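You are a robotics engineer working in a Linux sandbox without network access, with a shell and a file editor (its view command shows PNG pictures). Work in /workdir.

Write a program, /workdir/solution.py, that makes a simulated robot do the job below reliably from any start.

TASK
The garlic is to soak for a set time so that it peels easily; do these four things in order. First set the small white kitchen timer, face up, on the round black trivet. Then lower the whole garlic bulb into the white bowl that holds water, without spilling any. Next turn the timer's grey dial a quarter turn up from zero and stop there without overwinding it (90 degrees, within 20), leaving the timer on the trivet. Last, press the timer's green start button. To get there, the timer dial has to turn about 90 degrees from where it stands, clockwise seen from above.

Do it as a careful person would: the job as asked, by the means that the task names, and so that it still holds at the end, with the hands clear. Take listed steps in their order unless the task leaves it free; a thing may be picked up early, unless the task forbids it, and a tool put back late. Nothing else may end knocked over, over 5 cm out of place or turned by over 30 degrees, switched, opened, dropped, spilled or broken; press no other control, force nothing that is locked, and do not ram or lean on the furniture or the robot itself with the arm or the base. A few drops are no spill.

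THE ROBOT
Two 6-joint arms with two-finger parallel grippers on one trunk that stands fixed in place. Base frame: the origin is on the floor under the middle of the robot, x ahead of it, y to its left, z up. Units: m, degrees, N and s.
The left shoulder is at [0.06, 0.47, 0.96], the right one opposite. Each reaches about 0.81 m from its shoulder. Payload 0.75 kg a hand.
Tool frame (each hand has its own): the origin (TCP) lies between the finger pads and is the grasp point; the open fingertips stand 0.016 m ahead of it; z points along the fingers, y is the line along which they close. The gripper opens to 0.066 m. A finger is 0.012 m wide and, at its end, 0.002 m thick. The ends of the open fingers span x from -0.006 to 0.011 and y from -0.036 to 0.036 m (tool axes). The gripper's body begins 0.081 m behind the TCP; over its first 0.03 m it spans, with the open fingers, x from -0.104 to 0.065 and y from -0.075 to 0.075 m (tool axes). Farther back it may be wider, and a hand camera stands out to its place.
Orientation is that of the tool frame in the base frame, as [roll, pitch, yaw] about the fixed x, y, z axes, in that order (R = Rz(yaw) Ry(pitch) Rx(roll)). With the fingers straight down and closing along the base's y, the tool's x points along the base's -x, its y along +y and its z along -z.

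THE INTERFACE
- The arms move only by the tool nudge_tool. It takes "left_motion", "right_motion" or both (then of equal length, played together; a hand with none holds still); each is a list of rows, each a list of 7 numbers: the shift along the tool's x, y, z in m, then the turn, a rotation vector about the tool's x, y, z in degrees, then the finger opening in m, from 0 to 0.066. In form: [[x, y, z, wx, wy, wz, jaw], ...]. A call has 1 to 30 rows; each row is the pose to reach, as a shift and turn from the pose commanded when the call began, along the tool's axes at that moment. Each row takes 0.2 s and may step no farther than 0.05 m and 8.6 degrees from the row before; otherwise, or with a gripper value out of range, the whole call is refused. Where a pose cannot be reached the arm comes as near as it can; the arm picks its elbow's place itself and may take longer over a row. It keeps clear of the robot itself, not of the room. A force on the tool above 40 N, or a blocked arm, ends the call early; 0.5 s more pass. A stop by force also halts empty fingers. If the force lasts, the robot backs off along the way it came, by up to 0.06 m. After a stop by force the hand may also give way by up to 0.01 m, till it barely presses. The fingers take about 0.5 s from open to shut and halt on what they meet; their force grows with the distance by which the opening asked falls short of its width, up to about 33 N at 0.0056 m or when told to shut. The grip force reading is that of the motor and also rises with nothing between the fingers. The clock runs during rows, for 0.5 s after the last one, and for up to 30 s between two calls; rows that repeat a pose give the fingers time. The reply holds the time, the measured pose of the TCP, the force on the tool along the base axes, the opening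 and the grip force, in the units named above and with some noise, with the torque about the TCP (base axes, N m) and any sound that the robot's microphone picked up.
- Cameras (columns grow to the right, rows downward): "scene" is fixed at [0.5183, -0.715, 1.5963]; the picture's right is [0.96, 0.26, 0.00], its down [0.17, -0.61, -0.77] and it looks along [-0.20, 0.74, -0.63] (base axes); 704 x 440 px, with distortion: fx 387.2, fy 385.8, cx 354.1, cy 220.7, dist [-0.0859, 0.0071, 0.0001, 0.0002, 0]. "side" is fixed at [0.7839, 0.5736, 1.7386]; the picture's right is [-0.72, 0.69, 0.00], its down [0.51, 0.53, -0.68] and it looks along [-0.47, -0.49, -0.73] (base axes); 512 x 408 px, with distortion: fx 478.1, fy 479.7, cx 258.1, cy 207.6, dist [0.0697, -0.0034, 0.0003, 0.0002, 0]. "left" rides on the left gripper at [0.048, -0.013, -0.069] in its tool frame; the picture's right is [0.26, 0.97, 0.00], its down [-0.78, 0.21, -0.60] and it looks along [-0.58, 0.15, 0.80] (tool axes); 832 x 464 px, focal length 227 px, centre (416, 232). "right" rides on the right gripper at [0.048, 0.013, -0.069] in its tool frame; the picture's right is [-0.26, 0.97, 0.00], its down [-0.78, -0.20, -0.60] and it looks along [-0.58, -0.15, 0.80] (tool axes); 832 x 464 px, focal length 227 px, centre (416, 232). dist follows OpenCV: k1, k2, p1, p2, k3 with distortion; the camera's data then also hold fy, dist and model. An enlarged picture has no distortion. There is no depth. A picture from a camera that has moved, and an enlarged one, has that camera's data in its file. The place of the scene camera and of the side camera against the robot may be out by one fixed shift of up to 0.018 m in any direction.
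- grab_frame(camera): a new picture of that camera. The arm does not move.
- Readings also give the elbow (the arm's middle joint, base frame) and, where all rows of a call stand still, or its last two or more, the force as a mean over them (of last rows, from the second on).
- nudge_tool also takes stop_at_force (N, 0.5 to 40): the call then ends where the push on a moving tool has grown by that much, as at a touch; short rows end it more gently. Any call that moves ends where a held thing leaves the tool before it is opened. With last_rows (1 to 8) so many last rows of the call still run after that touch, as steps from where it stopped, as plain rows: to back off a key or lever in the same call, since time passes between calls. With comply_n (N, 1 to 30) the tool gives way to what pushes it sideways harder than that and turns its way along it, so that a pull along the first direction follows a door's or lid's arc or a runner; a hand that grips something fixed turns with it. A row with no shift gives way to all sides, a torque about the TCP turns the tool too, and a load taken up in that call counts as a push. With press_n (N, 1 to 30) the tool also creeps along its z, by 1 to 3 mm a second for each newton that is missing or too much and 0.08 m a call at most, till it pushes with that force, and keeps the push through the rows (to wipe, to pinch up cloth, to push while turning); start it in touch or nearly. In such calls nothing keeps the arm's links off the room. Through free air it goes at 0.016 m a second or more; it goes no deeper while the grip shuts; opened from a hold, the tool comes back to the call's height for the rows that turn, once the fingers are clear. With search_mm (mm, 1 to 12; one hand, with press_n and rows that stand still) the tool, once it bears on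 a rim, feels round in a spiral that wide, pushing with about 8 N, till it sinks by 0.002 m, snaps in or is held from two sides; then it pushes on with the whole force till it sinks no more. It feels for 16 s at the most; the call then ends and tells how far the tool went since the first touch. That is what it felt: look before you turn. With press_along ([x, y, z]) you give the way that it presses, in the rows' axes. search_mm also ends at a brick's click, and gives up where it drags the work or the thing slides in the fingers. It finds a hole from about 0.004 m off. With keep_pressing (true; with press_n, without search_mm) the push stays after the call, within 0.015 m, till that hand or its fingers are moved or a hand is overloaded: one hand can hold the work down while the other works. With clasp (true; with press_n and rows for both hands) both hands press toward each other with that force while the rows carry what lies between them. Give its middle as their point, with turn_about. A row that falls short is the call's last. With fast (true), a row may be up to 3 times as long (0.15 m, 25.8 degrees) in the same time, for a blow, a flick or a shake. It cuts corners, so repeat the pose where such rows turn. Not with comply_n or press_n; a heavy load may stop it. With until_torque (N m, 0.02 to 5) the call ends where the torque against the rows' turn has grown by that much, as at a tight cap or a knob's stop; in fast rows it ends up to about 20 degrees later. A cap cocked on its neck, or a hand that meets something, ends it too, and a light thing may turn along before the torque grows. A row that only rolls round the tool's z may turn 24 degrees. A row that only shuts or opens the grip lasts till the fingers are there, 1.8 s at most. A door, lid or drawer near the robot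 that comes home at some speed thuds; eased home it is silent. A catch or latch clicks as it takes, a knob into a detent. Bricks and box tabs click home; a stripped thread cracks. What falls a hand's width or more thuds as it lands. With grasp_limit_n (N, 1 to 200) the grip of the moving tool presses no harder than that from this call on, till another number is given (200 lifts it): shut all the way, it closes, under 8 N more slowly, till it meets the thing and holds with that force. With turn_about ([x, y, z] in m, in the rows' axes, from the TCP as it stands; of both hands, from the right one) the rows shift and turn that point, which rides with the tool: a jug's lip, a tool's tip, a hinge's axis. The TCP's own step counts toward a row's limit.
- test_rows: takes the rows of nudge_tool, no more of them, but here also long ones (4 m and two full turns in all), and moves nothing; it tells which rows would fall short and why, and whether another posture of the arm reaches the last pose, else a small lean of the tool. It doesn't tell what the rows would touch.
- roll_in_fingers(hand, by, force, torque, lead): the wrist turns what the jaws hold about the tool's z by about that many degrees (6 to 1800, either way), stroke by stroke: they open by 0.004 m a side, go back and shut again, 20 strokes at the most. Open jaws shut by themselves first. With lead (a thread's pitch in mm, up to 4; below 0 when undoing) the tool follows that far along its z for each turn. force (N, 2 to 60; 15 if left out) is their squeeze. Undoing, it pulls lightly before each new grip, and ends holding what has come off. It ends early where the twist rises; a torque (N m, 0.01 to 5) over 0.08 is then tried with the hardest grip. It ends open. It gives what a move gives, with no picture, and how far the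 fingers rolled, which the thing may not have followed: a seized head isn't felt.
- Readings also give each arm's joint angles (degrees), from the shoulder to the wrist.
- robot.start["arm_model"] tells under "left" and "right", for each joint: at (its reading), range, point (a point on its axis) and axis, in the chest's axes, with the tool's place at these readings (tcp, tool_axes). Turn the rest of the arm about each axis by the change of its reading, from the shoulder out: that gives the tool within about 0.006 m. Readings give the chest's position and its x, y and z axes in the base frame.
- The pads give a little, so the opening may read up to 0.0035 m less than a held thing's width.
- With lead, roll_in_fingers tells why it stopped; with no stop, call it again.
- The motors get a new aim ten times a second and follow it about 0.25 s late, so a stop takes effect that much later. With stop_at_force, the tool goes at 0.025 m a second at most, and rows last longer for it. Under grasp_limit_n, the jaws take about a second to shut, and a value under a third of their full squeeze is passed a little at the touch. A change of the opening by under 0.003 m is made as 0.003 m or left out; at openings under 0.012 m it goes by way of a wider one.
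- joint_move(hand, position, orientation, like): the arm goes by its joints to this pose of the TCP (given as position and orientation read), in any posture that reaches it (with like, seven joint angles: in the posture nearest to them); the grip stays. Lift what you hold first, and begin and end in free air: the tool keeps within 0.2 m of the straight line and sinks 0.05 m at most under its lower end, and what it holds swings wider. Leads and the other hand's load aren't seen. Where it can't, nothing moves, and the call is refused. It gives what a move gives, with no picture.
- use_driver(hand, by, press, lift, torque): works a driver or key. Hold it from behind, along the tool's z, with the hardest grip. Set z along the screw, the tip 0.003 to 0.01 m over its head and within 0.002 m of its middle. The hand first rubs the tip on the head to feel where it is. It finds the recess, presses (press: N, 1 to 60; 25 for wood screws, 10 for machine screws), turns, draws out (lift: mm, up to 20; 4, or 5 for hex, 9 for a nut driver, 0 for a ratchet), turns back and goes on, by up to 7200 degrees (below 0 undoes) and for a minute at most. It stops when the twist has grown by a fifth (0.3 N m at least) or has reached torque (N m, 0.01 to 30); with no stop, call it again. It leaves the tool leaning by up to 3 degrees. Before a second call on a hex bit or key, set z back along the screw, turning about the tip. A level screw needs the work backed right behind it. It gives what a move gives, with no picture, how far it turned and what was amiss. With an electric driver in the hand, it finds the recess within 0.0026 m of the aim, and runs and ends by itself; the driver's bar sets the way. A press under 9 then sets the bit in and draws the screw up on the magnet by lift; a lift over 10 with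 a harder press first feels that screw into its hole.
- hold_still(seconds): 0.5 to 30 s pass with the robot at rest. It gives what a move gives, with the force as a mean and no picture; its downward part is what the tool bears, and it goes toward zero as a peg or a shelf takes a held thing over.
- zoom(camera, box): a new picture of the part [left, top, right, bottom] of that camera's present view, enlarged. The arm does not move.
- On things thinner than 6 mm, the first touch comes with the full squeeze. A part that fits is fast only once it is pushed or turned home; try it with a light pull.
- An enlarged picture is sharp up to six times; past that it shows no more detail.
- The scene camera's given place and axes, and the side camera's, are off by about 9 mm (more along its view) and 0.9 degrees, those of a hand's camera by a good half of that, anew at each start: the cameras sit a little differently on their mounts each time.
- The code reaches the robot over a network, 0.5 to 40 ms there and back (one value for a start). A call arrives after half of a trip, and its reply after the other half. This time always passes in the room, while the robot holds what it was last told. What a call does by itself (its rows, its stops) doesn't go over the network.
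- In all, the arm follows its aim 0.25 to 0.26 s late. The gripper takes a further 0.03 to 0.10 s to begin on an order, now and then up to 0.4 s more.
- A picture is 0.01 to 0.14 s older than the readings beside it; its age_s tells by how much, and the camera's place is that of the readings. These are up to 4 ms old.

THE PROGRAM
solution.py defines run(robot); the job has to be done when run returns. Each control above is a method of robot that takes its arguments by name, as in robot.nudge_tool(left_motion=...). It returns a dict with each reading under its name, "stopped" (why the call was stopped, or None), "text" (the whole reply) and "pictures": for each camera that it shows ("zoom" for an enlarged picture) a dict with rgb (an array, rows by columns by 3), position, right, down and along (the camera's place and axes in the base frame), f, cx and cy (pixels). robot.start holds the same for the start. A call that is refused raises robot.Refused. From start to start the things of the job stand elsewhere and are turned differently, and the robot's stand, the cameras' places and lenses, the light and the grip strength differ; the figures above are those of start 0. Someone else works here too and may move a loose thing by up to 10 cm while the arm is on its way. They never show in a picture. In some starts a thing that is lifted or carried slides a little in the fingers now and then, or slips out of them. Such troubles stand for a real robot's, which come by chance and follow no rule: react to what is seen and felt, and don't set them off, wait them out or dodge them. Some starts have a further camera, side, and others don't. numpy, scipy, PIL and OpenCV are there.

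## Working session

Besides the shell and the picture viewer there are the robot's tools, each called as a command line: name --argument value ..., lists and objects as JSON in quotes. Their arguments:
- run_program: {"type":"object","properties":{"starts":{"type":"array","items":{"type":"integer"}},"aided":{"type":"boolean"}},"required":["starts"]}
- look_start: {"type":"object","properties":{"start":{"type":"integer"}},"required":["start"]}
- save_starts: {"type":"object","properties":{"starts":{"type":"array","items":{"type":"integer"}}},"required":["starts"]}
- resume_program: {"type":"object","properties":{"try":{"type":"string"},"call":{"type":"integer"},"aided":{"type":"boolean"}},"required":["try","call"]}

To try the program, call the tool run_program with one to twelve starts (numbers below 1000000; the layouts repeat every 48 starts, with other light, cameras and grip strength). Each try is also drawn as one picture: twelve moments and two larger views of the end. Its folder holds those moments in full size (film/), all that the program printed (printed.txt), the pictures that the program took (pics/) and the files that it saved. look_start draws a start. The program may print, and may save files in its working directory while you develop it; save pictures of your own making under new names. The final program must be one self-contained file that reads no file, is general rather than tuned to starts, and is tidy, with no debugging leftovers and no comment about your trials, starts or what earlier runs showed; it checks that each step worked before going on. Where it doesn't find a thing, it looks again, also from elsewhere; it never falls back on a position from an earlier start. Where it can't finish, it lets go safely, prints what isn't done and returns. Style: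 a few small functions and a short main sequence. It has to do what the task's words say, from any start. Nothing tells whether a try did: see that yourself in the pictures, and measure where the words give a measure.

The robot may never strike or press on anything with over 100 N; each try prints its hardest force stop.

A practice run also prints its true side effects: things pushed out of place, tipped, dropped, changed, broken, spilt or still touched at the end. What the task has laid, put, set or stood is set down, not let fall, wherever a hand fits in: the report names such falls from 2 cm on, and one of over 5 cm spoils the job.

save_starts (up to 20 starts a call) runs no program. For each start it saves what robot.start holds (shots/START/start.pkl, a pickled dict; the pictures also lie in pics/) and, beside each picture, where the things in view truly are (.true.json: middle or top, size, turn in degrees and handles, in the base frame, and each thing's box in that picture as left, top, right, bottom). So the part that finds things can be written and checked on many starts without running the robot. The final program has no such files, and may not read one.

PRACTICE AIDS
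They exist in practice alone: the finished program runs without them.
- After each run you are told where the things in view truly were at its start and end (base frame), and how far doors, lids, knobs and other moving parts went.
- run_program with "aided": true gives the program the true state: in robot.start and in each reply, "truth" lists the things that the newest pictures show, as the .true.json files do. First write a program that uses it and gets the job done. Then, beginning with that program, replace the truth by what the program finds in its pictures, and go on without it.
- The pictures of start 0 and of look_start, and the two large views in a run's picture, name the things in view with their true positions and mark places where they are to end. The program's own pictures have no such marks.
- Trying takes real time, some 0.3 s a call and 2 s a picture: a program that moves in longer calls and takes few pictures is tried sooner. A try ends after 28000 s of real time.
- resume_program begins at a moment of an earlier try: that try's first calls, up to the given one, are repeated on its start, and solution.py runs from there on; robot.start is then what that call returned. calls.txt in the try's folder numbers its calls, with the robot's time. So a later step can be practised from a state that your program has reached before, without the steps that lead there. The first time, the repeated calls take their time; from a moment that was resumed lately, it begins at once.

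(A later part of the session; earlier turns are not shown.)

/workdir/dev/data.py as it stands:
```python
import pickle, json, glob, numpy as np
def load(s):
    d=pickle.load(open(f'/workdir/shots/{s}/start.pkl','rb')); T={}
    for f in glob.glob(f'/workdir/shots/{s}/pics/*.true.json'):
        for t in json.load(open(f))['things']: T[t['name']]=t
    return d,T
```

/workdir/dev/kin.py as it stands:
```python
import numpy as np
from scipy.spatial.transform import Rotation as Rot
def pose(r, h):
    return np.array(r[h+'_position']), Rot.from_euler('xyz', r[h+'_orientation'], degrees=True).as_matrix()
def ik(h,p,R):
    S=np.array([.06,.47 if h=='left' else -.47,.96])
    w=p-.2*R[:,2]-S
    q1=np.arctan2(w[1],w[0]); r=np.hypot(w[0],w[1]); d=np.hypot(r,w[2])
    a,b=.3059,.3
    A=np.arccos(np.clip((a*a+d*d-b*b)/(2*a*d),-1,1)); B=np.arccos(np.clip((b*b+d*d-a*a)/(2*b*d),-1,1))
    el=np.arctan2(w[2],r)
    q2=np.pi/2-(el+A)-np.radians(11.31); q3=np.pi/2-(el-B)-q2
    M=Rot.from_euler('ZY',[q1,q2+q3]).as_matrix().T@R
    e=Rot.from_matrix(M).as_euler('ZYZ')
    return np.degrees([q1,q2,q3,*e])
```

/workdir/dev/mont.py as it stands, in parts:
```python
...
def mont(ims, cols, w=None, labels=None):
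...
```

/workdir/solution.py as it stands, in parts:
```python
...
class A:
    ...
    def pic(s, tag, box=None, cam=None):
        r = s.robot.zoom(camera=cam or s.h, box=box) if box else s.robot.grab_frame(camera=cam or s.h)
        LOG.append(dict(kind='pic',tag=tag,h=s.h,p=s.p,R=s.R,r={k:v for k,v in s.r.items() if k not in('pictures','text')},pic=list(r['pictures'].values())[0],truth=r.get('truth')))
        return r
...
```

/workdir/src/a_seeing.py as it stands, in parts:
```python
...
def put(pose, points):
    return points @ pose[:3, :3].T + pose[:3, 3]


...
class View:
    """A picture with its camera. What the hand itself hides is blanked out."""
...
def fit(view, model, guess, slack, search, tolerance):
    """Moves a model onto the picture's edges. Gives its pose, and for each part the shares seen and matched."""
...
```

```bash
cd /workdir; cat dev/vis.py; cat dev/fitfinger.py; cat dev/fittimer.py
```

```text
import cv2, numpy as np
from scipy.optimize import least_squares
from scipy.spatial.transform import Rotation as Rot
class View:
    def __init__(self, pic):
        self.rgb = pic["rgb"].astype(np.float32)
        self.grey = self.rgb.mean(axis=2)
        self.green = self.rgb[..., 1] - self.rgb[..., [0, 2]].mean(axis=2)
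        self.eye = np.array(pic["position"], float)
        self.axes = np.array([pic["right"], pic["down"], pic["along"]], float)
        self.focal = np.array([pic["f"], pic.get("fy", pic["f"])])
        self.centre = np.array([pic["cx"], pic["cy"]]) - 0.5
        self.k1, self.k2 = pic.get("dist", (0, 0))[:2]
    def stretch(self, flat):
        r2 = np.minimum((flat ** 2).sum(axis=-1, keepdims=True), 2)
        return 1 + self.k1 * r2 + self.k2 * r2 ** 2
    def pixels(self, points):
        local = (points - self.eye) @ self.axes.T
        flat = local[..., :2] / np.maximum(local[..., 2:], 0.005)
        return flat * self.stretch(flat) * self.focal + self.centre
    def ray(self, pixel):
        flat = seen = (np.asarray(pixel) - self.centre) / self.focal
        for _ in range(4):
            flat = seen / self.stretch(flat)
        r = np.append(flat, 1) @ self.axes
        return r/np.linalg.norm(r)
    def at_height(self, pixel, z):
        ray = self.ray(pixel)
        return self.eye + ray * (z - self.eye[2]) / min(ray[2], -1e-3)
def sample(image, pixels):
    grid = np.float32(pixels).reshape(-1, pixels.shape[-2], 2)
    return cv2.remap(image, grid, None, cv2.INTER_LINEAR, borderValue=(np.nan,)*3).reshape(pixels.shape[:-1] + image.shape[2:])

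def outline(view, points, count):
    """Evenly spaced points on a convex part's silhouette, with outward normals in the picture."""
    px = view.pixels(points)
    hull = cv2.convexHull(np.float32(px), returnPoints=False)[:, 0]
    hull = np.append(hull, hull[0])
    steps = np.diff(px[hull], axis=0)
    run = np.append(0, np.cumsum(np.linalg.norm(steps, axis=1) + 1e-9))
    spots = (np.arange(count) + 0.5) * run[-1] / count
    side = np.searchsorted(run, spots) - 1
    share = ((spots - run[side]) / np.diff(run)[side])[:, None]
    weights = np.eye(len(points))[hull[side]] * (1 - share) + np.eye(len(points))[hull[side + 1]] * share
    return weights, steps[side] @ [[0, -1], [1, 0]] / np.diff(run)[side, None]
def find_edges(image, px, normals, reach):
    offs = np.arange(-reach - 1, reach + 1.01, 0.5)
    tangent = normals @ [[0, 1], [-1, 0]]
    prof = np.mean([sample(image, (px + k * tangent)[:, None] + offs[:, None] * normals[:, None]) for k in (-1, 0, 1)], axis=0)
    drop = np.nan_to_num(prof[:, :-4] - prof[:, 4:])
    offs = offs[2:-2]
    best = np.argmax(drop * (1 - 0.4 * (offs / reach) ** 2), axis=1)
    peak = drop[np.arange(len(px)), best]
    near = np.maximum(drop - 0.6 * peak[:, None], 0) * (abs(offs - offs[best, None]) <= 2) + 1e-9
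    return near @ offs / near.sum(axis=1), peak

def frame(turn=np.eye(3), place=(0, 0, 0)):
    pose = np.eye(4); pose[:3, :3], pose[:3, 3] = turn, place
    return pose
def put(pose, points):
    return points @ pose[:3, :3].T + pose[:3, 3]
def nudged(pose, change):
    return pose @ frame(Rot.from_rotvec(change[3:]).as_matrix(), change[:3])
def assoc(view, parts, pose, reach):
    out=[]
    for k,(points, channel, sign, count) in enumerate(parts):
        w, n = outline(view, put(pose, points), count)
        px = view.pixels(put(pose, w @ points))
        off, peak = find_edges(sign * getattr(view, channel), px, n, reach)
        ok = np.isfinite(sample(view.grey, px[None])[0]) & (peak > 0.25 * np.percentile(peak, 75)) & (peak>1)
        out.append((w[ok], n[ok], (px + off[:, None] * n)[ok]))
    return out
def resid(view, parts, pose, A):
    return np.concatenate([((view.pixels(put(pose, w @ p[0])) - t) * n).sum(1) for p,(w,n,t) in zip(parts,A)])
def fit(view, parts, pose, slack, reaches):
    change=np.zeros(6)
    for reach in reaches:
        A=assoc(view,parts,nudged(pose,change),reach)
        for _ in range(3):
            r=resid(view,parts,nudged(pose,change),A)
            J=np.array([(resid(view,parts,nudged(pose,change+e*1e-5),A)-r)/1e-5 for e in np.eye(6)]).T
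            sc=reach/4; w=1/(sc**2+r**2)
            change=change-np.linalg.solve(J.T*w@J+np.diag(1/np.square(slack)), J.T*w@r+change/np.square(slack))
    return nudged(pose,change), r
def draw(view,parts,pose,im=None):
    im=np.uint8(255*(np.nan_to_num(view.rgb)/np.percentile(np.nan_to_num(view.rgb),99.5)).clip(0,1)**.8)[...,::-1].copy() if im is None else im
    for p in parts:
        px=view.pixels(put(pose,p[0])); h=cv2.convexHull(np.int32(px*16))
        cv2.polylines(im,[h],True,(0,0,255),1,cv2.LINE_AA,4)
    return im
import sys,glob; sys.path.insert(0,'dev')
from vis import *; from kin import pose; from mont import mont; import pickle
from scipy.sparse import lil_matrix
np.set_printoptions(precision=2,suppress=True,linewidth=200)
def fingers(m,gap):
    x0,x1,t,xa,xb,T,ya,y0=m; zb=-0.012
    P=[]
    for s in(-1,1):
        pts=[(x,s*(gap/2+y),z) for x,y,z in [(x0,y0,.016),(x1,y0,.016),(x0,t,.016),(x1,t,.016),(xa,ya,zb),(xb,ya,zb),(xa,T,zb),(xb,T,zb)]]
        P.append((np.array(pts),'log',-1,60))
    return P
m=np.array([-.005,.005,.0015,-.011,.012,.014,0,0])
D=[];cams={}
for f in sorted(glob.glob('runs/00[56]_start*/log.pkl')):
    for e in pickle.load(open(f,'rb')):
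        if e['tag']!='finger' or e['r'][e['h']+'_finger_gap']<.03: continue
        v=View(e['pic']); v.log=40*np.log(v.grey+10); p,R=pose(e['r'],e['h']); del v.rgb, v.green
        D.append(dict(v=v,H=frame(R,p),gap=e['r'][e['h']+'_finger_gap'],cam=cams.setdefault((f,e['h']),len(cams))))
N=len(cams);C=np.zeros((N,6))
for d in D[::2]:
    H,r=fit(d['v'],fingers(m,d['gap']),d['H'],[.005]*3+[.002]*3,np.array([25,20,15,10,5,3])*d['v'].focal[0]/227)
    X=np.linalg.inv(d['H'])@H; C[d['cam']]=[*X[:3,3],*Rot.from_matrix(X[:3,:3]).as_rotvec()]
for reach in (20,12,8,5,4,3,3,3):
    As=[]
    for d in D:
        P=fingers(m,d['gap']); A=assoc(d['v'],P,nudged(d['H'],C[d['cam']]),reach)
        As.append([tuple(a[w[:,4:].sum(1)<.9] for a in (w,n,t)) for w,n,t in A])
    for it in range(4):
        Hs=np.zeros((8+6*N,)*2); g=np.zeros(8+6*N); rs=[]
        for d,A in zip(D,As):
            idx=np.r_[0:8,8+6*d['cam']:14+6*d['cam']]
            x=np.r_[m,C[d['cam']]]
            f=lambda x:resid(d['v'],fingers(x[:8],d['gap']),nudged(d['H'],x[8:]),A)
            r=f(x);J=np.array([(f(x+e*1e-6)-r)/1e-6 for e in np.eye(14)]).T
            w=1/((reach/5)**2+r**2); Hs[np.ix_(idx,idx)]+=J.T*w@J; g[idx]+=J.T*w@r; rs+=list(r)
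        pr=np.r_[np.zeros(8),np.tile([.003]*3+[.005]*3,N)**-2.]
        x=np.r_[m,C.ravel()]; x=x-np.linalg.solve(Hs+np.diag(pr+1e3),g+pr*x); m=x[:8];C=x[8:].reshape(N,6)
    print(reach,m*1000,np.median(np.abs(rs)))
X=np.c_[C[:,:3]*1000,np.degrees(C[:,3:])]; print(X.mean(0),X.std(0),X.min(0),X.max(0))
pickle.dump((cams,C),open('dev/cams.pkl','wb'))
import sys,glob; sys.path.insert(0,'dev')
from vis import *; from kin import pose, ik; from mont import mont; import pickle
np.set_printoptions(precision=2,suppress=True,linewidth=200)
cams,C=pickle.load(open('dev/cams.pkl','rb'))
def ring(x,y,z,r,n=24):
    a=np.arange(n)*2*np.pi/n
    return np.c_[x+r*np.cos(a),y+r*np.sin(a),np.full(n,z)]
names='rc re bx by br bh dx dy dr dh lx ly0 ly1 sx'.split()
def timer(m):
    rc,re,bx,by,br,bh,dx,dy,dr,dh,lx,ly0,ly1,sx=m
    body=np.vstack([ring(a*(sx-rc),b*(.045-rc),z,r,12) for a in(-1,1) for b in(-1,1) for z,r in((0,rc-re),(-re*.3,rc-re*.3),(-re,rc),(-.022+re,rc),(-.022+re*.3,rc-re*.3))])
    return [(body,'grey',1,120),(np.vstack([ring(bx,by,0,br),ring(bx,by,bh,br)]),'green',1,24),
            (np.vstack([ring(dx,dy,0,dr),ring(dx,dy,dh,dr)]),'grey',-1,40),
            (np.array([(x,y,0) for x in(-lx,lx) for y in(ly0,ly1)]),'green',1,40)]
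m=np.array([.005,.003,.021,-.02,.0075,.004,-.014,-.018,.0165,.005,.027,.014,.036,.0375])
D=[]
for f in sorted(glob.glob('runs/00[56]_start*/log.pkl')):
    for e in pickle.load(open(f,'rb')):
        if e['tag'] not in('timer','kitchen timer'): continue
        T={t['name']:t for t in e['truth']}
        if 'kitchen timer' not in T: continue
        t=T['kitchen timer']; v=View(e['pic']); p,R=pose(e['r'],'right'); H=frame(R,p)
        X=H@np.linalg.inv(nudged(np.eye(4),C[cams[f,'right']]))@np.linalg.inv(H)
        v.eye=put(X,v.eye); v.axes=v.axes@X[:3,:3].T
        P0=frame(Rot.from_euler('z',t['yaw'],degrees=True).as_matrix(),[*t['centre'][:2],.942])
        P=P0
        for rr in ([40,30,20,15],[12,8,5,4,3]): P,r=fit(v,timer(m),P,[.015]*3+[.05]*3,rr)
        v.rgb=e['pic']['rgb']
        if (abs(r)<1.5).sum()>100: D.append(dict(v=v,H=H,P0=P0,P=P,f=f))
print(len(D)); K=len(m)
for reach in (6,5,4,3,3,3):
    S=np.zeros((K,K)); G=np.zeros(K); rs=[]
    for d in D:
        d['P'],_=fit(d['v'],timer(m),d['P'],[.015]*3+[.05]*3,[reach]*2)
        A=assoc(d['v'],timer(m),d['P'],reach)
        x=np.r_[m,np.zeros(6)]; f=lambda x:resid(d['v'],timer(x[:K]),nudged(d['P'],x[K:]),A)
        r=f(x);J=np.array([(f(x+e*1e-6)-r)/1e-6 for e in np.eye(K+6)]).T; w=1/((reach/5)**2+r**2); Hs=J.T*w@J; g=J.T*w@r; rs+=list(r)
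        B=Hs[:K,K:]@np.linalg.inv(Hs[K:,K:]); S+=Hs[:K,:K]-B@Hs[K:,:K]; G+=g[:K]-B@g[K:]
    m=m-np.linalg.solve(S+np.eye(K)*1e4,G); print(np.median(np.abs(rs)),m*1000)
for d in D:
    E=d['P0']@np.linalg.inv(d['P']); Ht=E@d['H']
    w=Rot.from_matrix(E[:3,:3]).as_rotvec(degrees=True); q=ik('right',d['H'][:3,3],d['H'][:3,:3])
    print(d['f'][14:16],'q',q.round(0),'dp',((Ht-d['H'])[:3,3]*1000).round(1),'w',w.round(1),'tool',(w@d['H'][:3,:3]).round(1),'dq',(ik('right',Ht[:3,3],Ht[:3,:3])-q).round(1))
ims=[]
for d in D[1::5][:12]:
    c=d['v'].pixels(d['P'][:3,3]).astype(int); im=draw(d['v'],timer(m),d['P']); im=cv2.getRectSubPix(im,(300,260),tuple(map(float,c))); ims.append(im)
cv2.imwrite('pics/m1.png',mont(ims,4,450))
pickle.dump([(d['v'],d['P']) for d in D[::2]],open('/tmp/tv.pkl','wb'))
```

```bash
cd /workdir; cat dev/fric.py; cat > dev/logs.py <<'EOF'
import glob,pickle,numpy as np,sys
sys.path[:0]=['/workdir/dev','/workdir/src']
from kin import pose
from scipy.spatial.transform import Rotation as Rot
cams,C=pickle.load(open('/workdir/dev/cams.pkl','rb'))
def F(p,R):
    M=np.eye(4);M[:3,:3]=R;M[:3,3]=p;return M
def entries(tags,pat='runs/00[56]_start*/log.pkl'):
    for f in sorted(glob.glob(pat)):
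        for e in pickle.load(open(f,'rb')):
            if e['kind']=='pic' and e['tag'] in tags:
                H=F(*pose(e['r'],e['h'])); pic=e['pic']; c=C[cams[f,e['h']]]
                G=F(pic['position'],np.transpose([pic[k] for k in('right','down','along')]))
                e['H']=H; e['cam']=H@np.linalg.inv(F(c[:3],Rot.from_rotvec(c[3:]).as_matrix()))@np.linalg.inv(H)@G
                e['T']={t['name']:t for t in e['truth']}; e['f']=f.split('_')[1].split('/')[0]
                yield e
EOF
python3 - <<'EOF'
import sys; sys.path.insert(0,'dev')
from logs import *; from mont import mont; import cv2
for tag,n in(('garlic bulb','g'),('cereal bowl','b')):
    E=list(entries([tag]))
    cv2.imwrite(f'pics/m{n}.png',mont([e['pic']['rgb'][...,::-1] for e in E[:12]],3,620,[e['f'] for e in E]))
EOF
```

```text
import sys,glob; sys.path.insert(0,'dev')
from vis import *; from kin import *; from mont import mont; import pickle
np.set_printoptions(precision=2,suppress=True,linewidth=200)
rows=[];g=0
for f in sorted(glob.glob('runs/00[56]_start*/log.pkl')):
    L=[e for e in pickle.load(open(f,'rb')) if e['kind']=='go']
    for h in('left','right'):
        prev=None;g+=1
        for e in L:
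            if e['h']!=h: continue
            p,R=pose(e['r'],h); q=ik(h,p,R); qc=ik(h,e['p'],e['R'])
            if prev is not None and qc[2]>25:
                pp,RR=prev; Rb=Rot.from_rotvec(Rot.from_matrix(RR.T@e['R']).as_rotvec()*.85).as_matrix()
                qb=ik(h,pp+.85*(e['p']-pp),RR@Rb); mv=ik(h,pp,RR)
                a=np.radians(q); xe=.306*np.sin(a[1]+.197); xw=xe+.3*np.sin(a[1]+a[2]); xt=(p[:2]-[.06,.47 if h=='left' else -.47])@[np.cos(a[0]),np.sin(a[0])]
                rows.append((g,q-qc,np.where((abs(qc-qb)>.6)&(np.sign(qc-qb)==np.sign(qc-mv)),np.sign(qc-qb),0),xe,xw,xt))
            prev=(e['p'],e['R'])
G=np.array([r[0] for r in rows]);lag=np.array([r[1] for r in rows]);dr=np.array([r[2] for r in rows]);xe,xw,xt=np.array([r[3:] for r in rows]).T
for j in range(6):
    ok=dr[:,j]!=0; tau=[0*xw,xw,xw-xe,0*xw,xt-xw,0*xw][j]
    A=np.c_[dr[:,j],dr[:,j]*tau,tau,np.eye(g+1)[G]][ok]; x=np.linalg.lstsq(A,lag[ok,j],rcond=None)[0]
    print(j,ok.sum(),x[:3],'off',x[4:].mean().round(2),x[4:].std().round(2),'res',np.std(A@x-lag[ok,j]).round(2))
D=pickle.load(open('/tmp/tv.pkl','rb')); ims=[]
xs,ys=np.meshgrid(np.arange(-.025,.025,.0002),-np.arange(-.025,.025,.0002))
for v,P in D[2:26:4]:
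    for z in(.016,):
        im=np.nan_to_num(sample(v.rgb.astype(np.float32),v.pixels(put(P,np.dstack([xs-.014,ys-.018,xs*0+z])))));im=np.uint8(255*(im/im.max())**.7)[...,::-1].copy()
        cv2.rectangle(im,(105,50),(145,200),(0,0,255),1); cv2.line(im,(125,120),(125,130),(0,0,255)); ims.append(im)
xs,ys=np.meshgrid(np.arange(-.125,.125,.001),-np.arange(-.125,.125,.001))
from data import load
for s,c in((3,'scene'),(14,'scene'),(8,'side'),(29,'side'),(24,'scene'),(2,'side')):
    d,T=load(s); v=View(d['pictures'][c]); t=T['trivet']; P=frame(Rot.from_euler('z',t['yaw'],degrees=True).as_matrix(),[*t['centre'][:2],.938])
    im=np.nan_to_num(sample(v.rgb,v.pixels(put(P,np.dstack([xs,ys,xs*0])))));ims.append(np.uint8((im*2).clip(0,255))[...,::-1].copy())
cv2.imwrite('pics/m1.png',mont(ims,6,300))
```

View /workdir/start0/pics/000_scene.png

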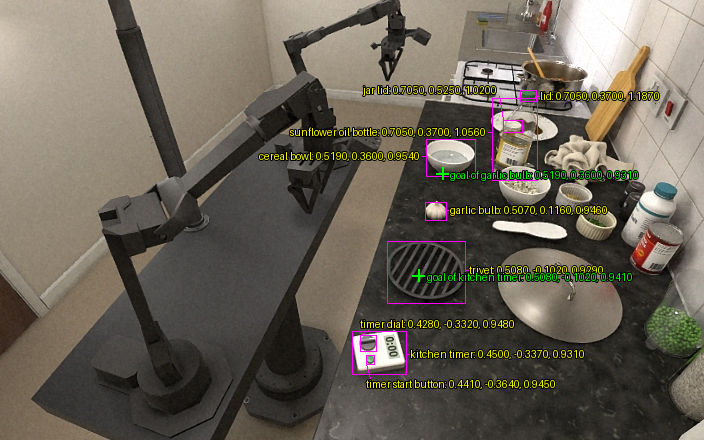

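View /workdir/pics/mg.png

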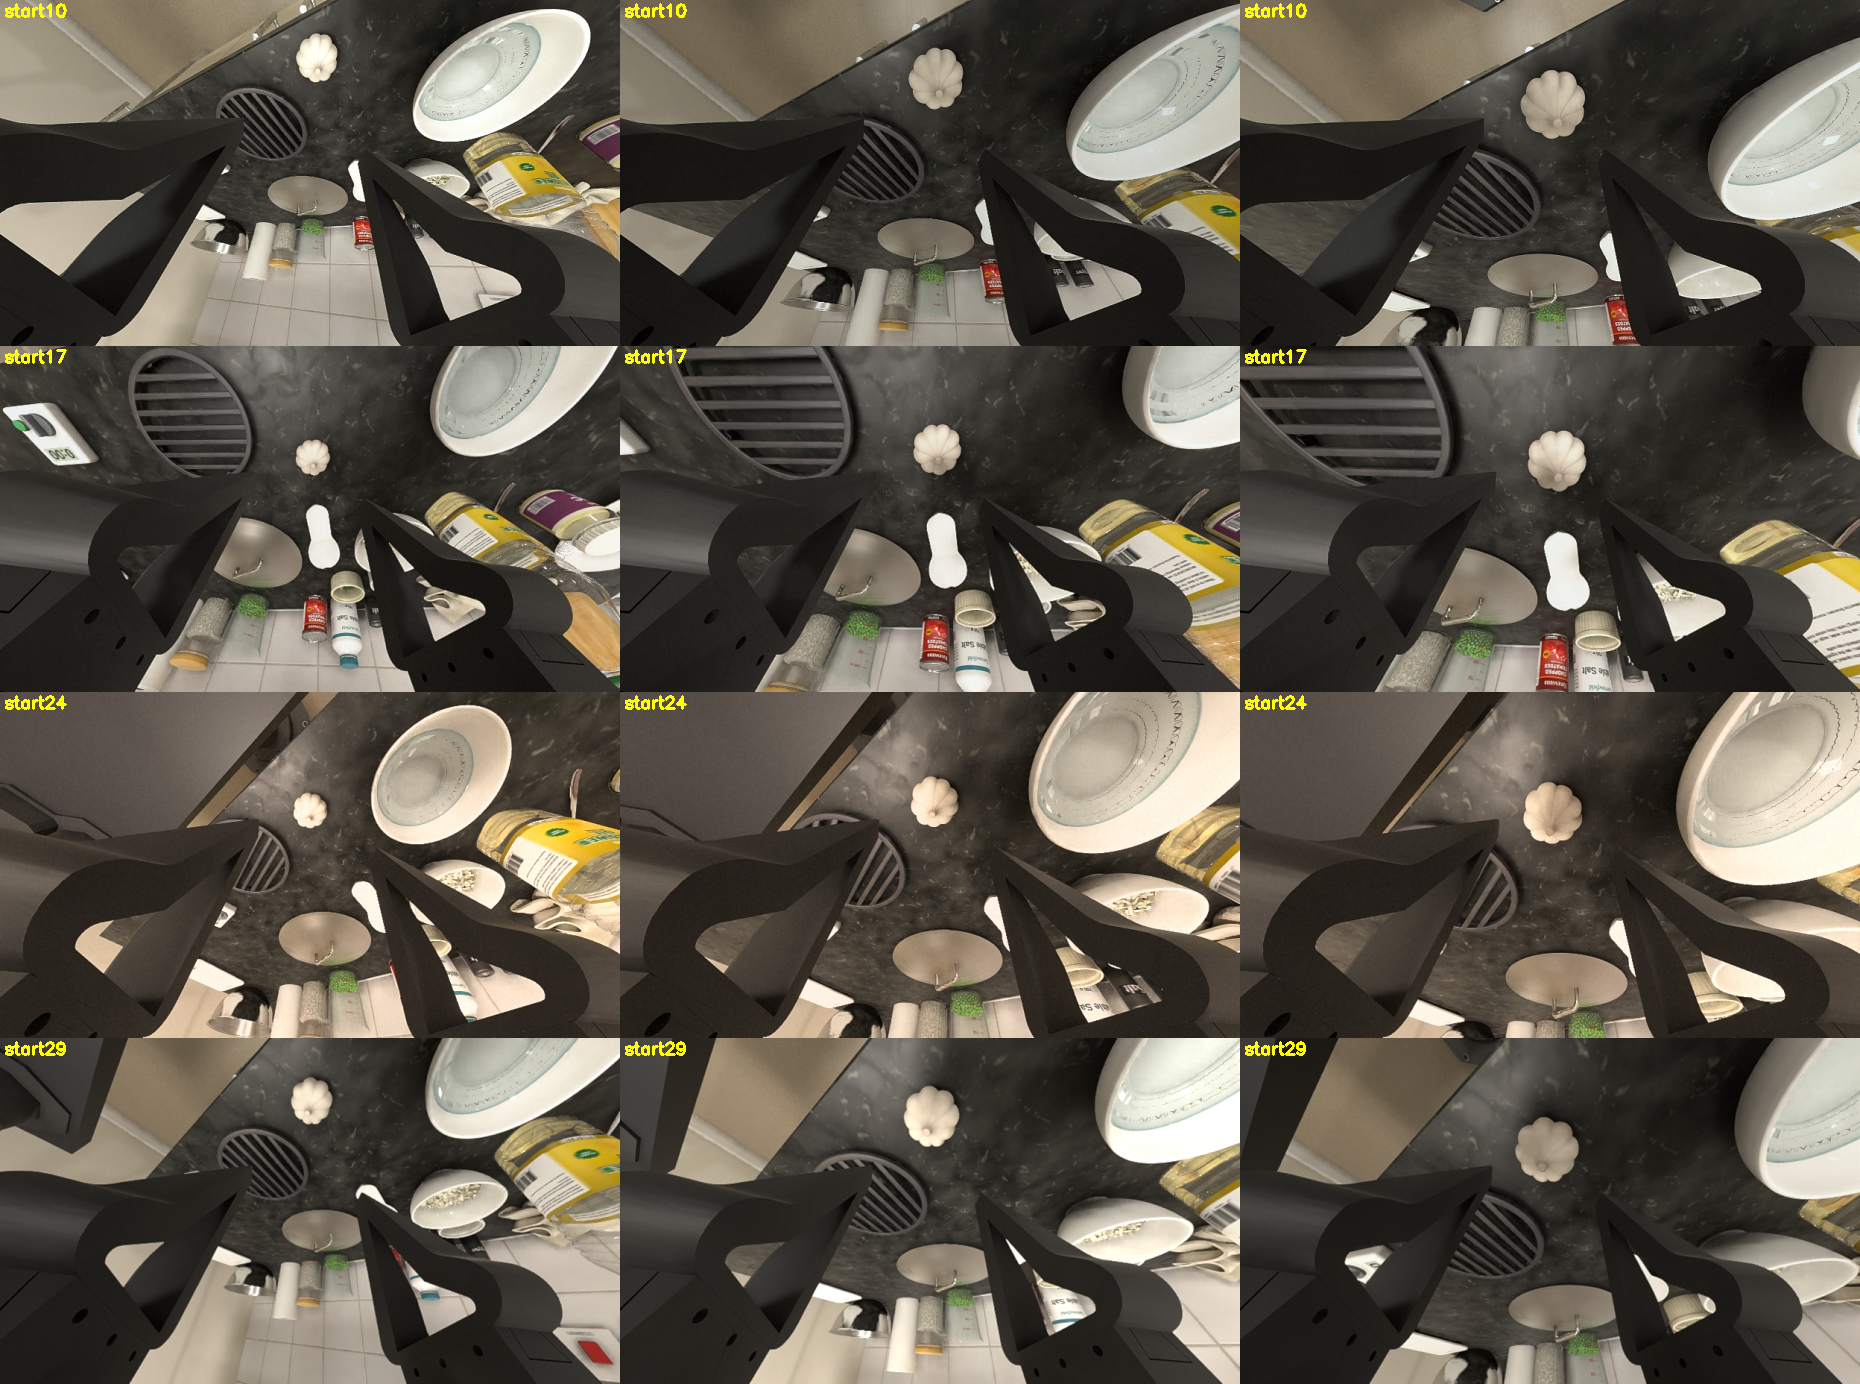

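View /workdir/pics/mb.png

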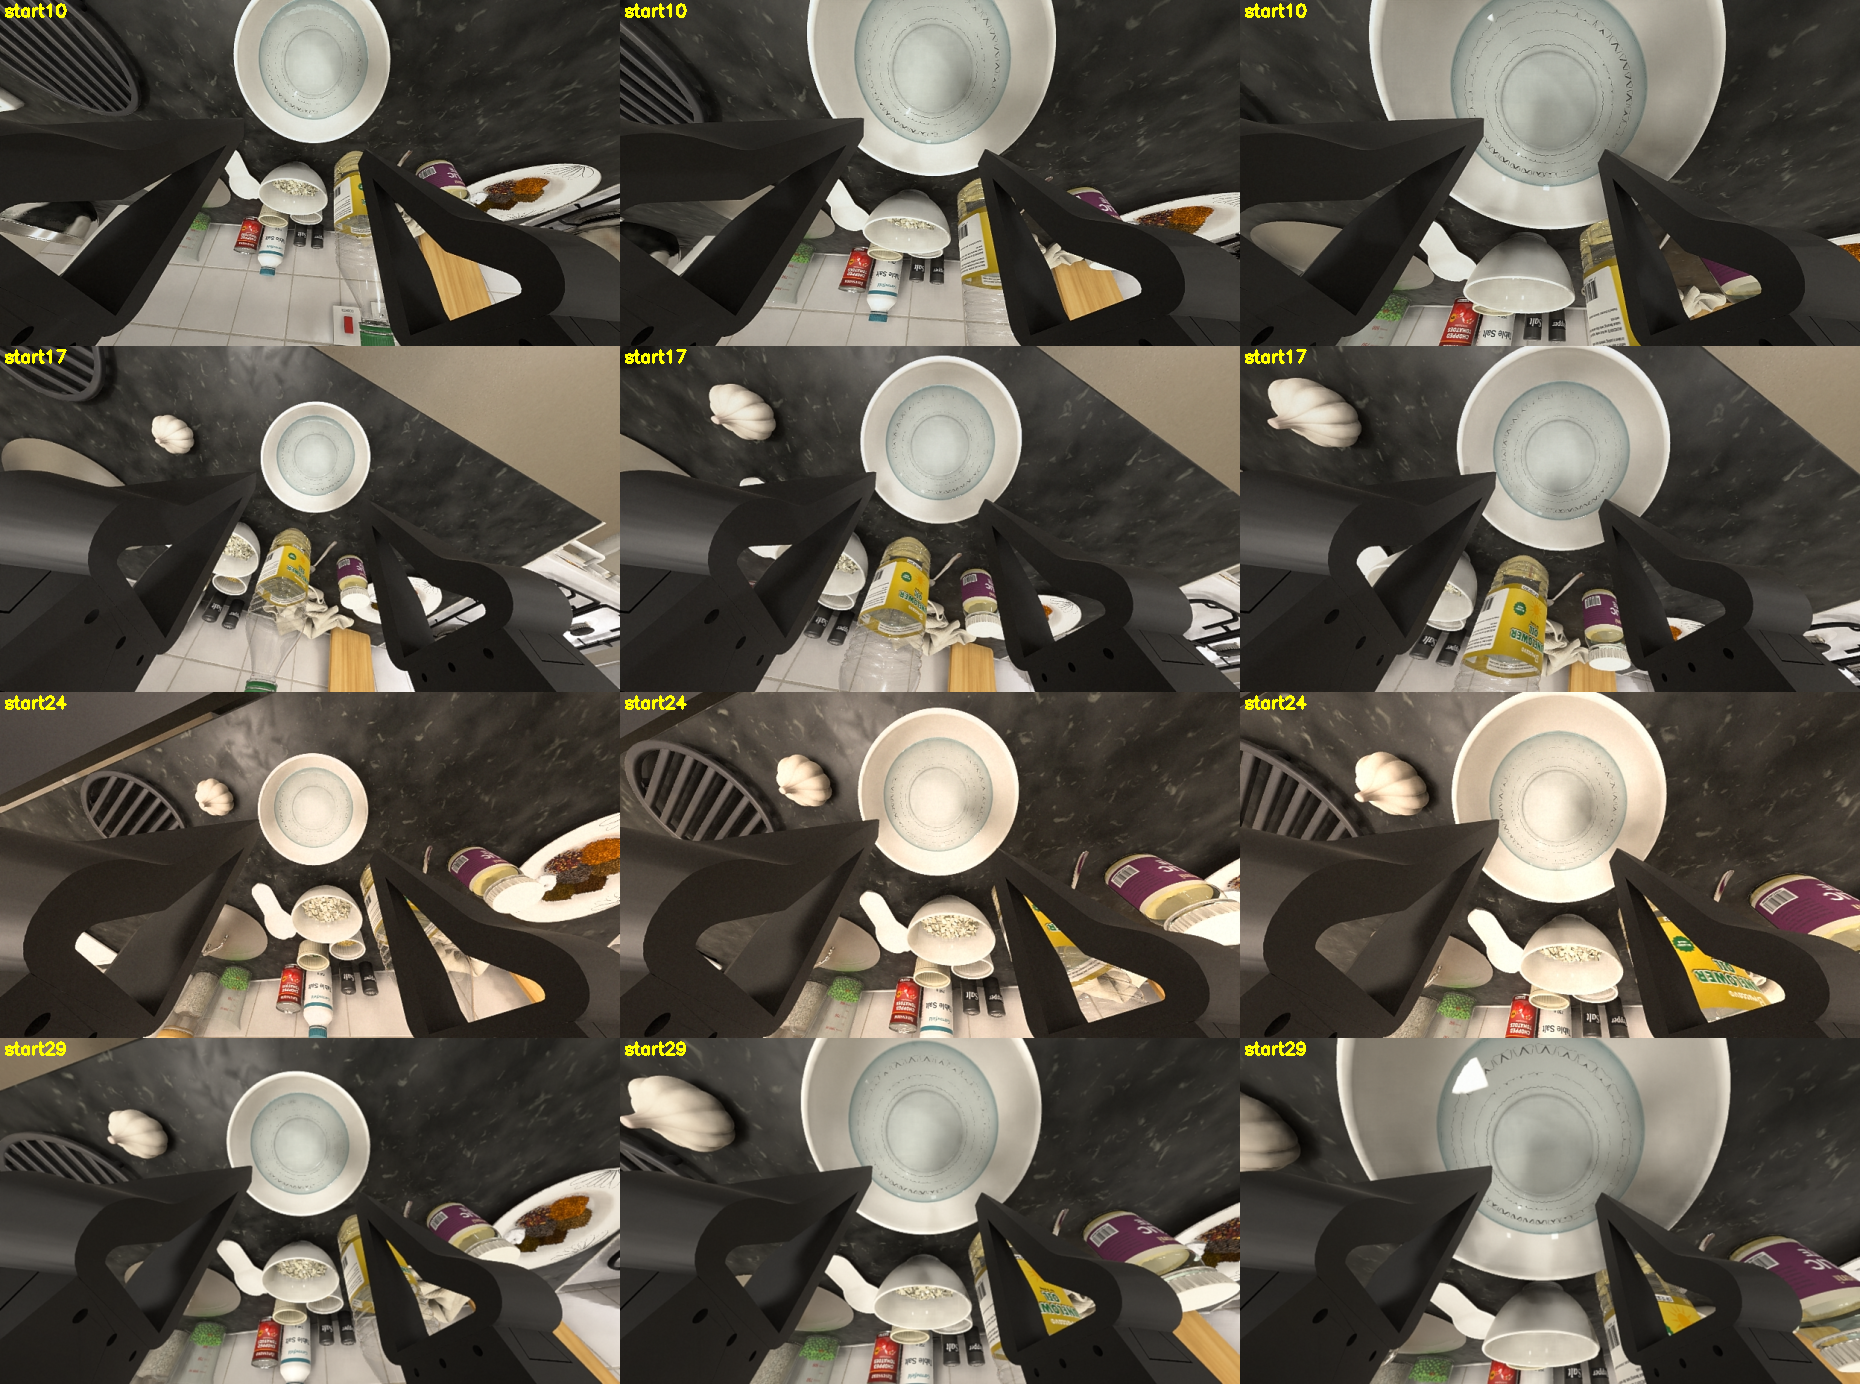

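```bash
cd /workdir; cat > dev/t2.py <<'EOF'
import sys; sys.path.insert(0,'dev')
from logs import *; from mont import mont; import cv2
import a_seeing as S; from a_seeing import *
def finger(side,gap,sections):
    return np.array([(x, side*(gap/2+y), z) for z,xs,ys in sections for x in xs for y in ys])
SEC=[(0.016,(-0.0013,0.0086),(-0.0001,0.0016)),(-0.012,(-0.0111,0.014),(0.0026,0.0143)),(-0.045,(-0.026,0.023),(0.003,0.034)),(-0.08,(-0.06,0.023),(0.0,0.075))]
ims=[]
E=list(entries(['finger'],'runs/006_start[13]*/log.pkl'))
for e in [E[0],E[2],E[4],E[6]]+list(entries(['timer'],'runs/005_start1/log.pkl'))[:2]:
    gap=e['r'][e['h']+'_finger_gap']
    v=View(e['pic'],e['cam'],[put(e['H'],finger(s,gap,SEC)) for s in(-1,1)])
    im=np.uint8(255*(e['pic']['rgb']/255.)**.6)[...,::-1].copy(); im[np.isnan(v.grey),2]=150; ims.append(im)
cv2.imwrite('pics/m1.png',mont(ims,3,620))
EOF
python3 dev/t2.py
```

```text
(no output)
```

View /workdir/pics/m1.png

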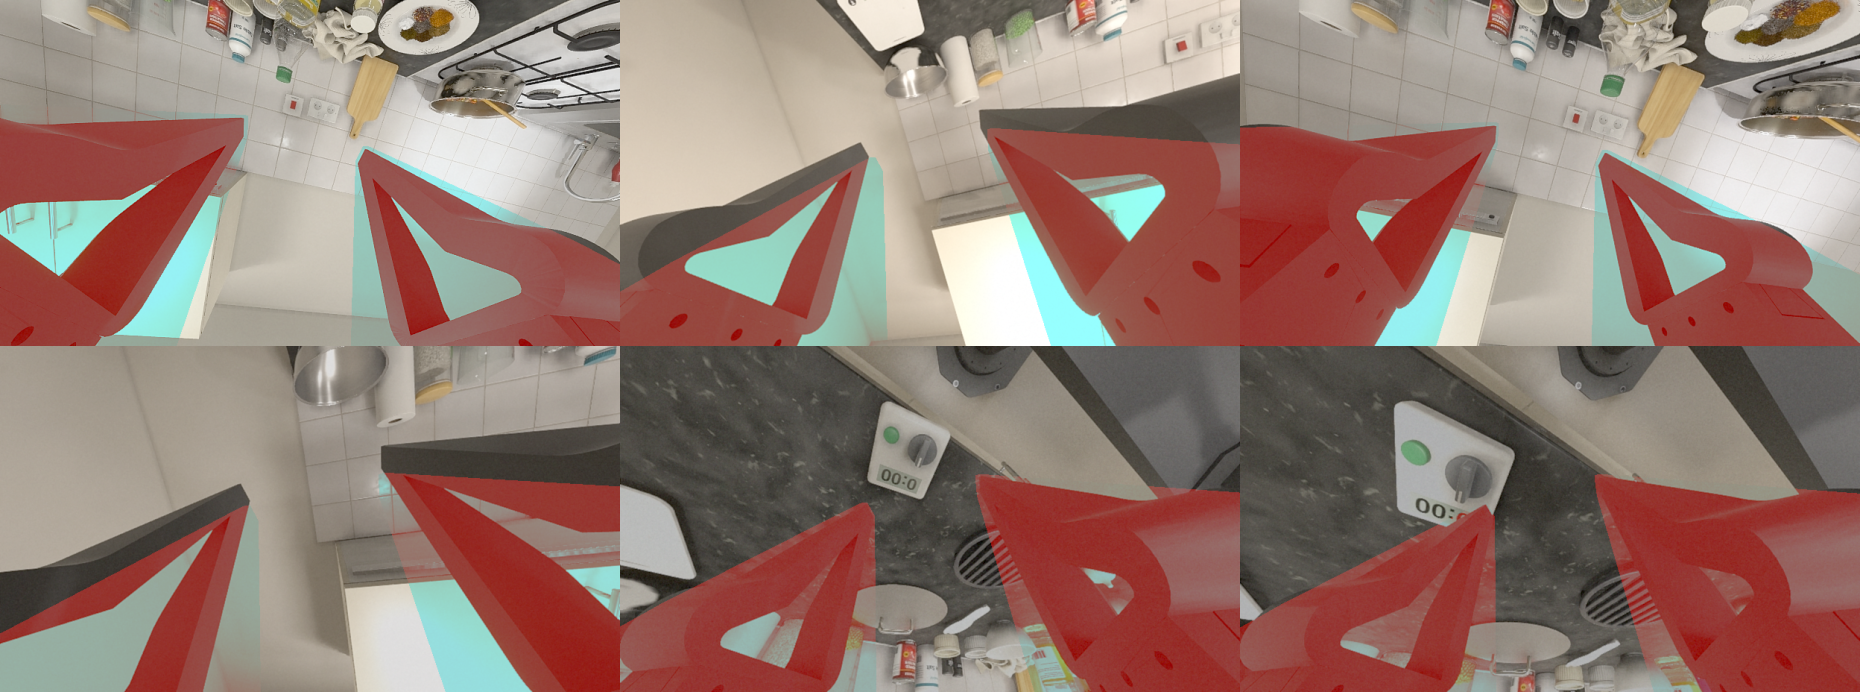

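```bash
cd /workdir; cat > dev/t3.py <<'EOF'
import sys; sys.path.insert(0,'dev')
from logs import *; from mont import mont; import cv2
import a_seeing as S; from a_seeing import *
np.set_printoptions(precision=1,suppress=True,linewidth=200)
def finger(side,gap,sections):
    return np.array([(x, side*(gap/2+y), z) for z,xs,ys in sections for x in xs for y in ys])
SEC=[(0.016,(-0.0013,0.0086),(-0.0001,0.0016)),(-0.012,(-0.0111,0.014),(0.0026,0.0143))]
for e in entries(['finger']):
    gap=e['r'][e['h']+'_finger_gap']
    if gap<.03: continue
    v=View(e['pic']); M=[(finger(s,gap,SEC),'log',-1,60) for s in(-1,1)]
    P,seen,m=fit(v,M,e['H'],[.005]*3+[.005]*3,.016,.0006)
    X=np.linalg.inv(e['H'])@P
    k=[k for k in cams if k[0].endswith(e['f']+'/log.pkl') and k[1]==e['h']][0]
    print(e['f'],e['h'],round(gap,3),round(e['pic']['f']),X[:3,3]*1000,Rotation.from_matrix(X[:3,:3]).as_rotvec(degrees=True),m*100,'old',C[cams[k]][:3]*1000)
EOF
python3 dev/t3.py
```

```text
start1 left 0.066 523 [-0.6  0.1 -2.1] [ 0.  -0.3  0.2] [60. 65.] old [-0.6 -0.1 -2. ]
start1 left 0.04 523 [-0.5 -0.1 -1.9] [-0.  -0.3  0.3] [61.7 63.3] old [-0.6 -0.1 -2. ]
start1 right 0.066 523 [-1.3 -4.4 -0.3] [ 0.1  0.2 -0.1] [68.3 65. ] old [-1.3 -4.4 -0.3]
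start1 right 0.04 523 [ 0.2 -2.5 -5.5] [-0.1  0.3  1. ] [66.7 45. ] old [-1.3 -4.4 -0.3]
start2 left 0.066 523 [ 1.5  0.6 -0.9] [ 0.2  0.3 -0.1] [60.  66.7] old [ 1.5  0.6 -1.1]
start2 left 0.04 523 [ 1.4  0.6 -1.2] [ 0.3  0.2 -0.1] [60.  63.3] old [ 1.5  0.6 -1.1]
start2 right 0.066 523 [-3.3  1.6  1.8] [-0.3  0.   0.5] [65. 60.] old [-3.3  1.5  1.7]
start2 right 0.04 523 [-3.3  1.5  1.6] [-0.2  0.   0.5] [65. 60.] old [-3.3  1.5  1.7]
start5 left 0.066 523 [-4.8 -1.1  0.4] [-0.  -0.   0.6] [66.7 65. ] old [-4.7 -1.2  0.4]
start5 left 0.04 523 [-4.6 -1.3 -0. ] [-0.   0.   0.5] [61.7 65. ] old [-4.7 -1.2  0.4]
start5 right 0.066 523 [ 3.8  2.5 -0.6] [-0.2  0.1  0.1] [66.7 61.7] old [ 3.8  2.5 -0.6]
start5 right 0.04 523 [ 3.8  2.5 -0.6] [-0.2  0.1  0. ] [63.3 60. ] old [ 3.8  2.5 -0.6]
start9 left 0.066 523 [ 5.4 -0.1 -4.9] [-0.   0.   0.4] [63.3 66.7] old [ 5.2 -0.3 -4.9]
start9 left 0.04 523 [ 5.2 -0.3 -5.1] [-0.1 -0.   0.4] [60.  63.3] old [ 5.2 -0.3 -4.9]
start9 right 0.066 523 [ 5.8  4.5 -5.1] [-0.1 -0.2  0.2] [65.  69.4] old [ 5.8  4.4 -5. ]
start9 right 0.04 523 [ 5.8  4.3 -4.7] [-0.1 -0.2  0.2] [65. 60.] old [ 5.8  4.4 -5. ]
start10 left 0.066 227 [ 2.3 -3.7 -2.1] [ 0.  -0.2  0.3] [61.7 66.7] old [ 2.2 -3.1 -1.7]
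start10 left 0.036 523 [ 2.2 -3.1 -1.6] [-0.  -0.2  0.2] [60.  63.3] old [ 2.2 -3.1 -1.7]
start10 right 0.066 227 [ 9.3 -3.5  1.5] [-0.1 -0.  -0.5] [63.3 60. ] old [-1.6  0.3 -2.3]
start10 right 0.036 523 [10.6 -1.7 -3.1] [-0.1  0.1  0.2] [65.  43.3] old [-1.6  0.3 -2.3]
start17 left 0.066 227 [-3.   0.8  4.4] [ 0.2 -0.2  0.1] [63.3 65. ] old [-2.8  0.8  4.3]
start17 left 0.036 523 [-0.5 -1.1 -2.1] [ 0.4 -0.  -1. ] [50.  63.3] old [-2.8  0.8  4.3]
start17 right 0.066 227 [14.9  3.4 -8.9] [-0.  -0.1 -0. ] [65. 60.] old [  2.8   2.3 -12.6]
start17 right 0.036 523 [15.3  3.6 -9. ] [ 0.1 -0.1 -0. ] [63.3 60. ] old [  2.8   2.3 -12.6]
start24 left 0.066 227 [-0.1  4.2 -3.5] [-0.1  0.  -0.2] [63.3 66.7] old [-0.1  4.1 -3.4]
start24 left 0.036 523 [-0.1  4.2 -3.4] [-0.  -0.  -0.2] [60.  63.3] old [-0.1  4.1 -3.4]
start24 right 0.066 227 [ 5.8 -7.1  3.8] [ 0.1  0.  -0.1] [65.  61.7] old [-4.8  0.1  2.3]
start24 right 0.036 523 [ 7.1 -5.4 -0.2] [0.1 0.1 0.6] [65.  43.3] old [-4.8  0.1  2.3]
start29 left 0.066 227 [-4.6 -1.3  3.3] [ 0.3 -0.   0. ] [63.3 66.7] old [-4.6 -1.7  3.4]
start29 left 0.036 523 [-4.5 -1.6  3.3] [0.3 0.  0. ] [60.  63.3] old [-4.6 -1.7  3.4]
start29 right 0.066 227 [-6.9  2.7  2.4] [-0.2 -0.2 -0. ] [66.7 63.3] old [-6.9  2.7  2.4]
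start29 right 0.036 523 [-6.9  2.7  2.4] [-0.3 -0.2 -0. ] [63.3 60. ] old [-6.9  2.7  2.4]
start3 left 0.066 227 [ 7.1 -2.4 -4.2] [ 0.2 -0.4 -0.7] [51.7 65. ] old [5.  0.9 3.5]
start3 left 0.036 523 [ 7.1 -1.2 -3.3] [ 0.1 -0.3 -0.8] [45. 65.] old [5.  0.9 3.5]
start3 right 0.066 227 [-2.  -6.1  0.7] [0.1 0.2 0.1] [68.3 61.7] old [-2.2 -6.2  1. ]
start3 right 0.036 523 [-2.3 -6.2  1.2] [0.3 0.2 0.1] [65.  58.3] old [-2.2 -6.2  1. ]
start33 left 0.066 227 [ 1.7 -2.7 -1.3] [ 0.1 -0.   0.3] [63.3 65. ] old [ 1.3 -2.9 -1.1]
start33 left 0.036 523 [ 1.2 -2.9 -1. ] [-0.  -0.   0.3] [60.  63.3] old [ 1.3 -2.9 -1.1]
start33 right 0.066 227 [-0.4  7.6 -1.3] [ 0.  -0.3 -0.4] [65.  61.7] old [-0.4  7.6 -1. ]
start33 right 0.036 523 [-0.5  7.6 -0.9] [-0.  -0.3 -0.4] [61.7 61.7] old [-0.4  7.6 -1. ]
start4 left 0.066 227 [-2.   3.1 -4.6] [-0.1  0.1  0.1] [63.3 68.3] old [-2.   3.1 -4.4]
start4 left 0.036 523 [-2.   3.1 -4.3] [-0.1  0.   0.1] [61.7 65. ] old [-2.   3.1 -4.4]
start4 right 0.066 227 [ 4.   4.1 -3.4] [-0.1  0.1 -0.2] [66.7 61.7] old [ 4.   4.5 -3.2]
start4 right 0.036 523 [ 4.   4.4 -3.2] [ 0.1  0.1 -0.2] [63.3 58.3] old [ 4.   4.5 -3.2]
start6 left 0.066 227 [-2.4 -0.5  4.2] [0.1 0.2 0.2] [61.7 65. ] old [-2.4 -0.5  4.4]
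start6 left 0.036 523 [-2.4 -0.5  4.5] [0.1 0.2 0.2] [60.  63.3] old [-2.4 -0.5  4.4]
start6 right 0.066 227 [ 6.  -1.1 -2.8] [-0.3 -0.4 -0. ] [65. 60.] old [ 6.  -1.2 -2.7]
start6 right 0.036 523 [ 5.9 -1.2 -2.5] [-0.3 -0.4 -0. ] [63.3 56.7] old [ 6.  -1.2 -2.7]
```

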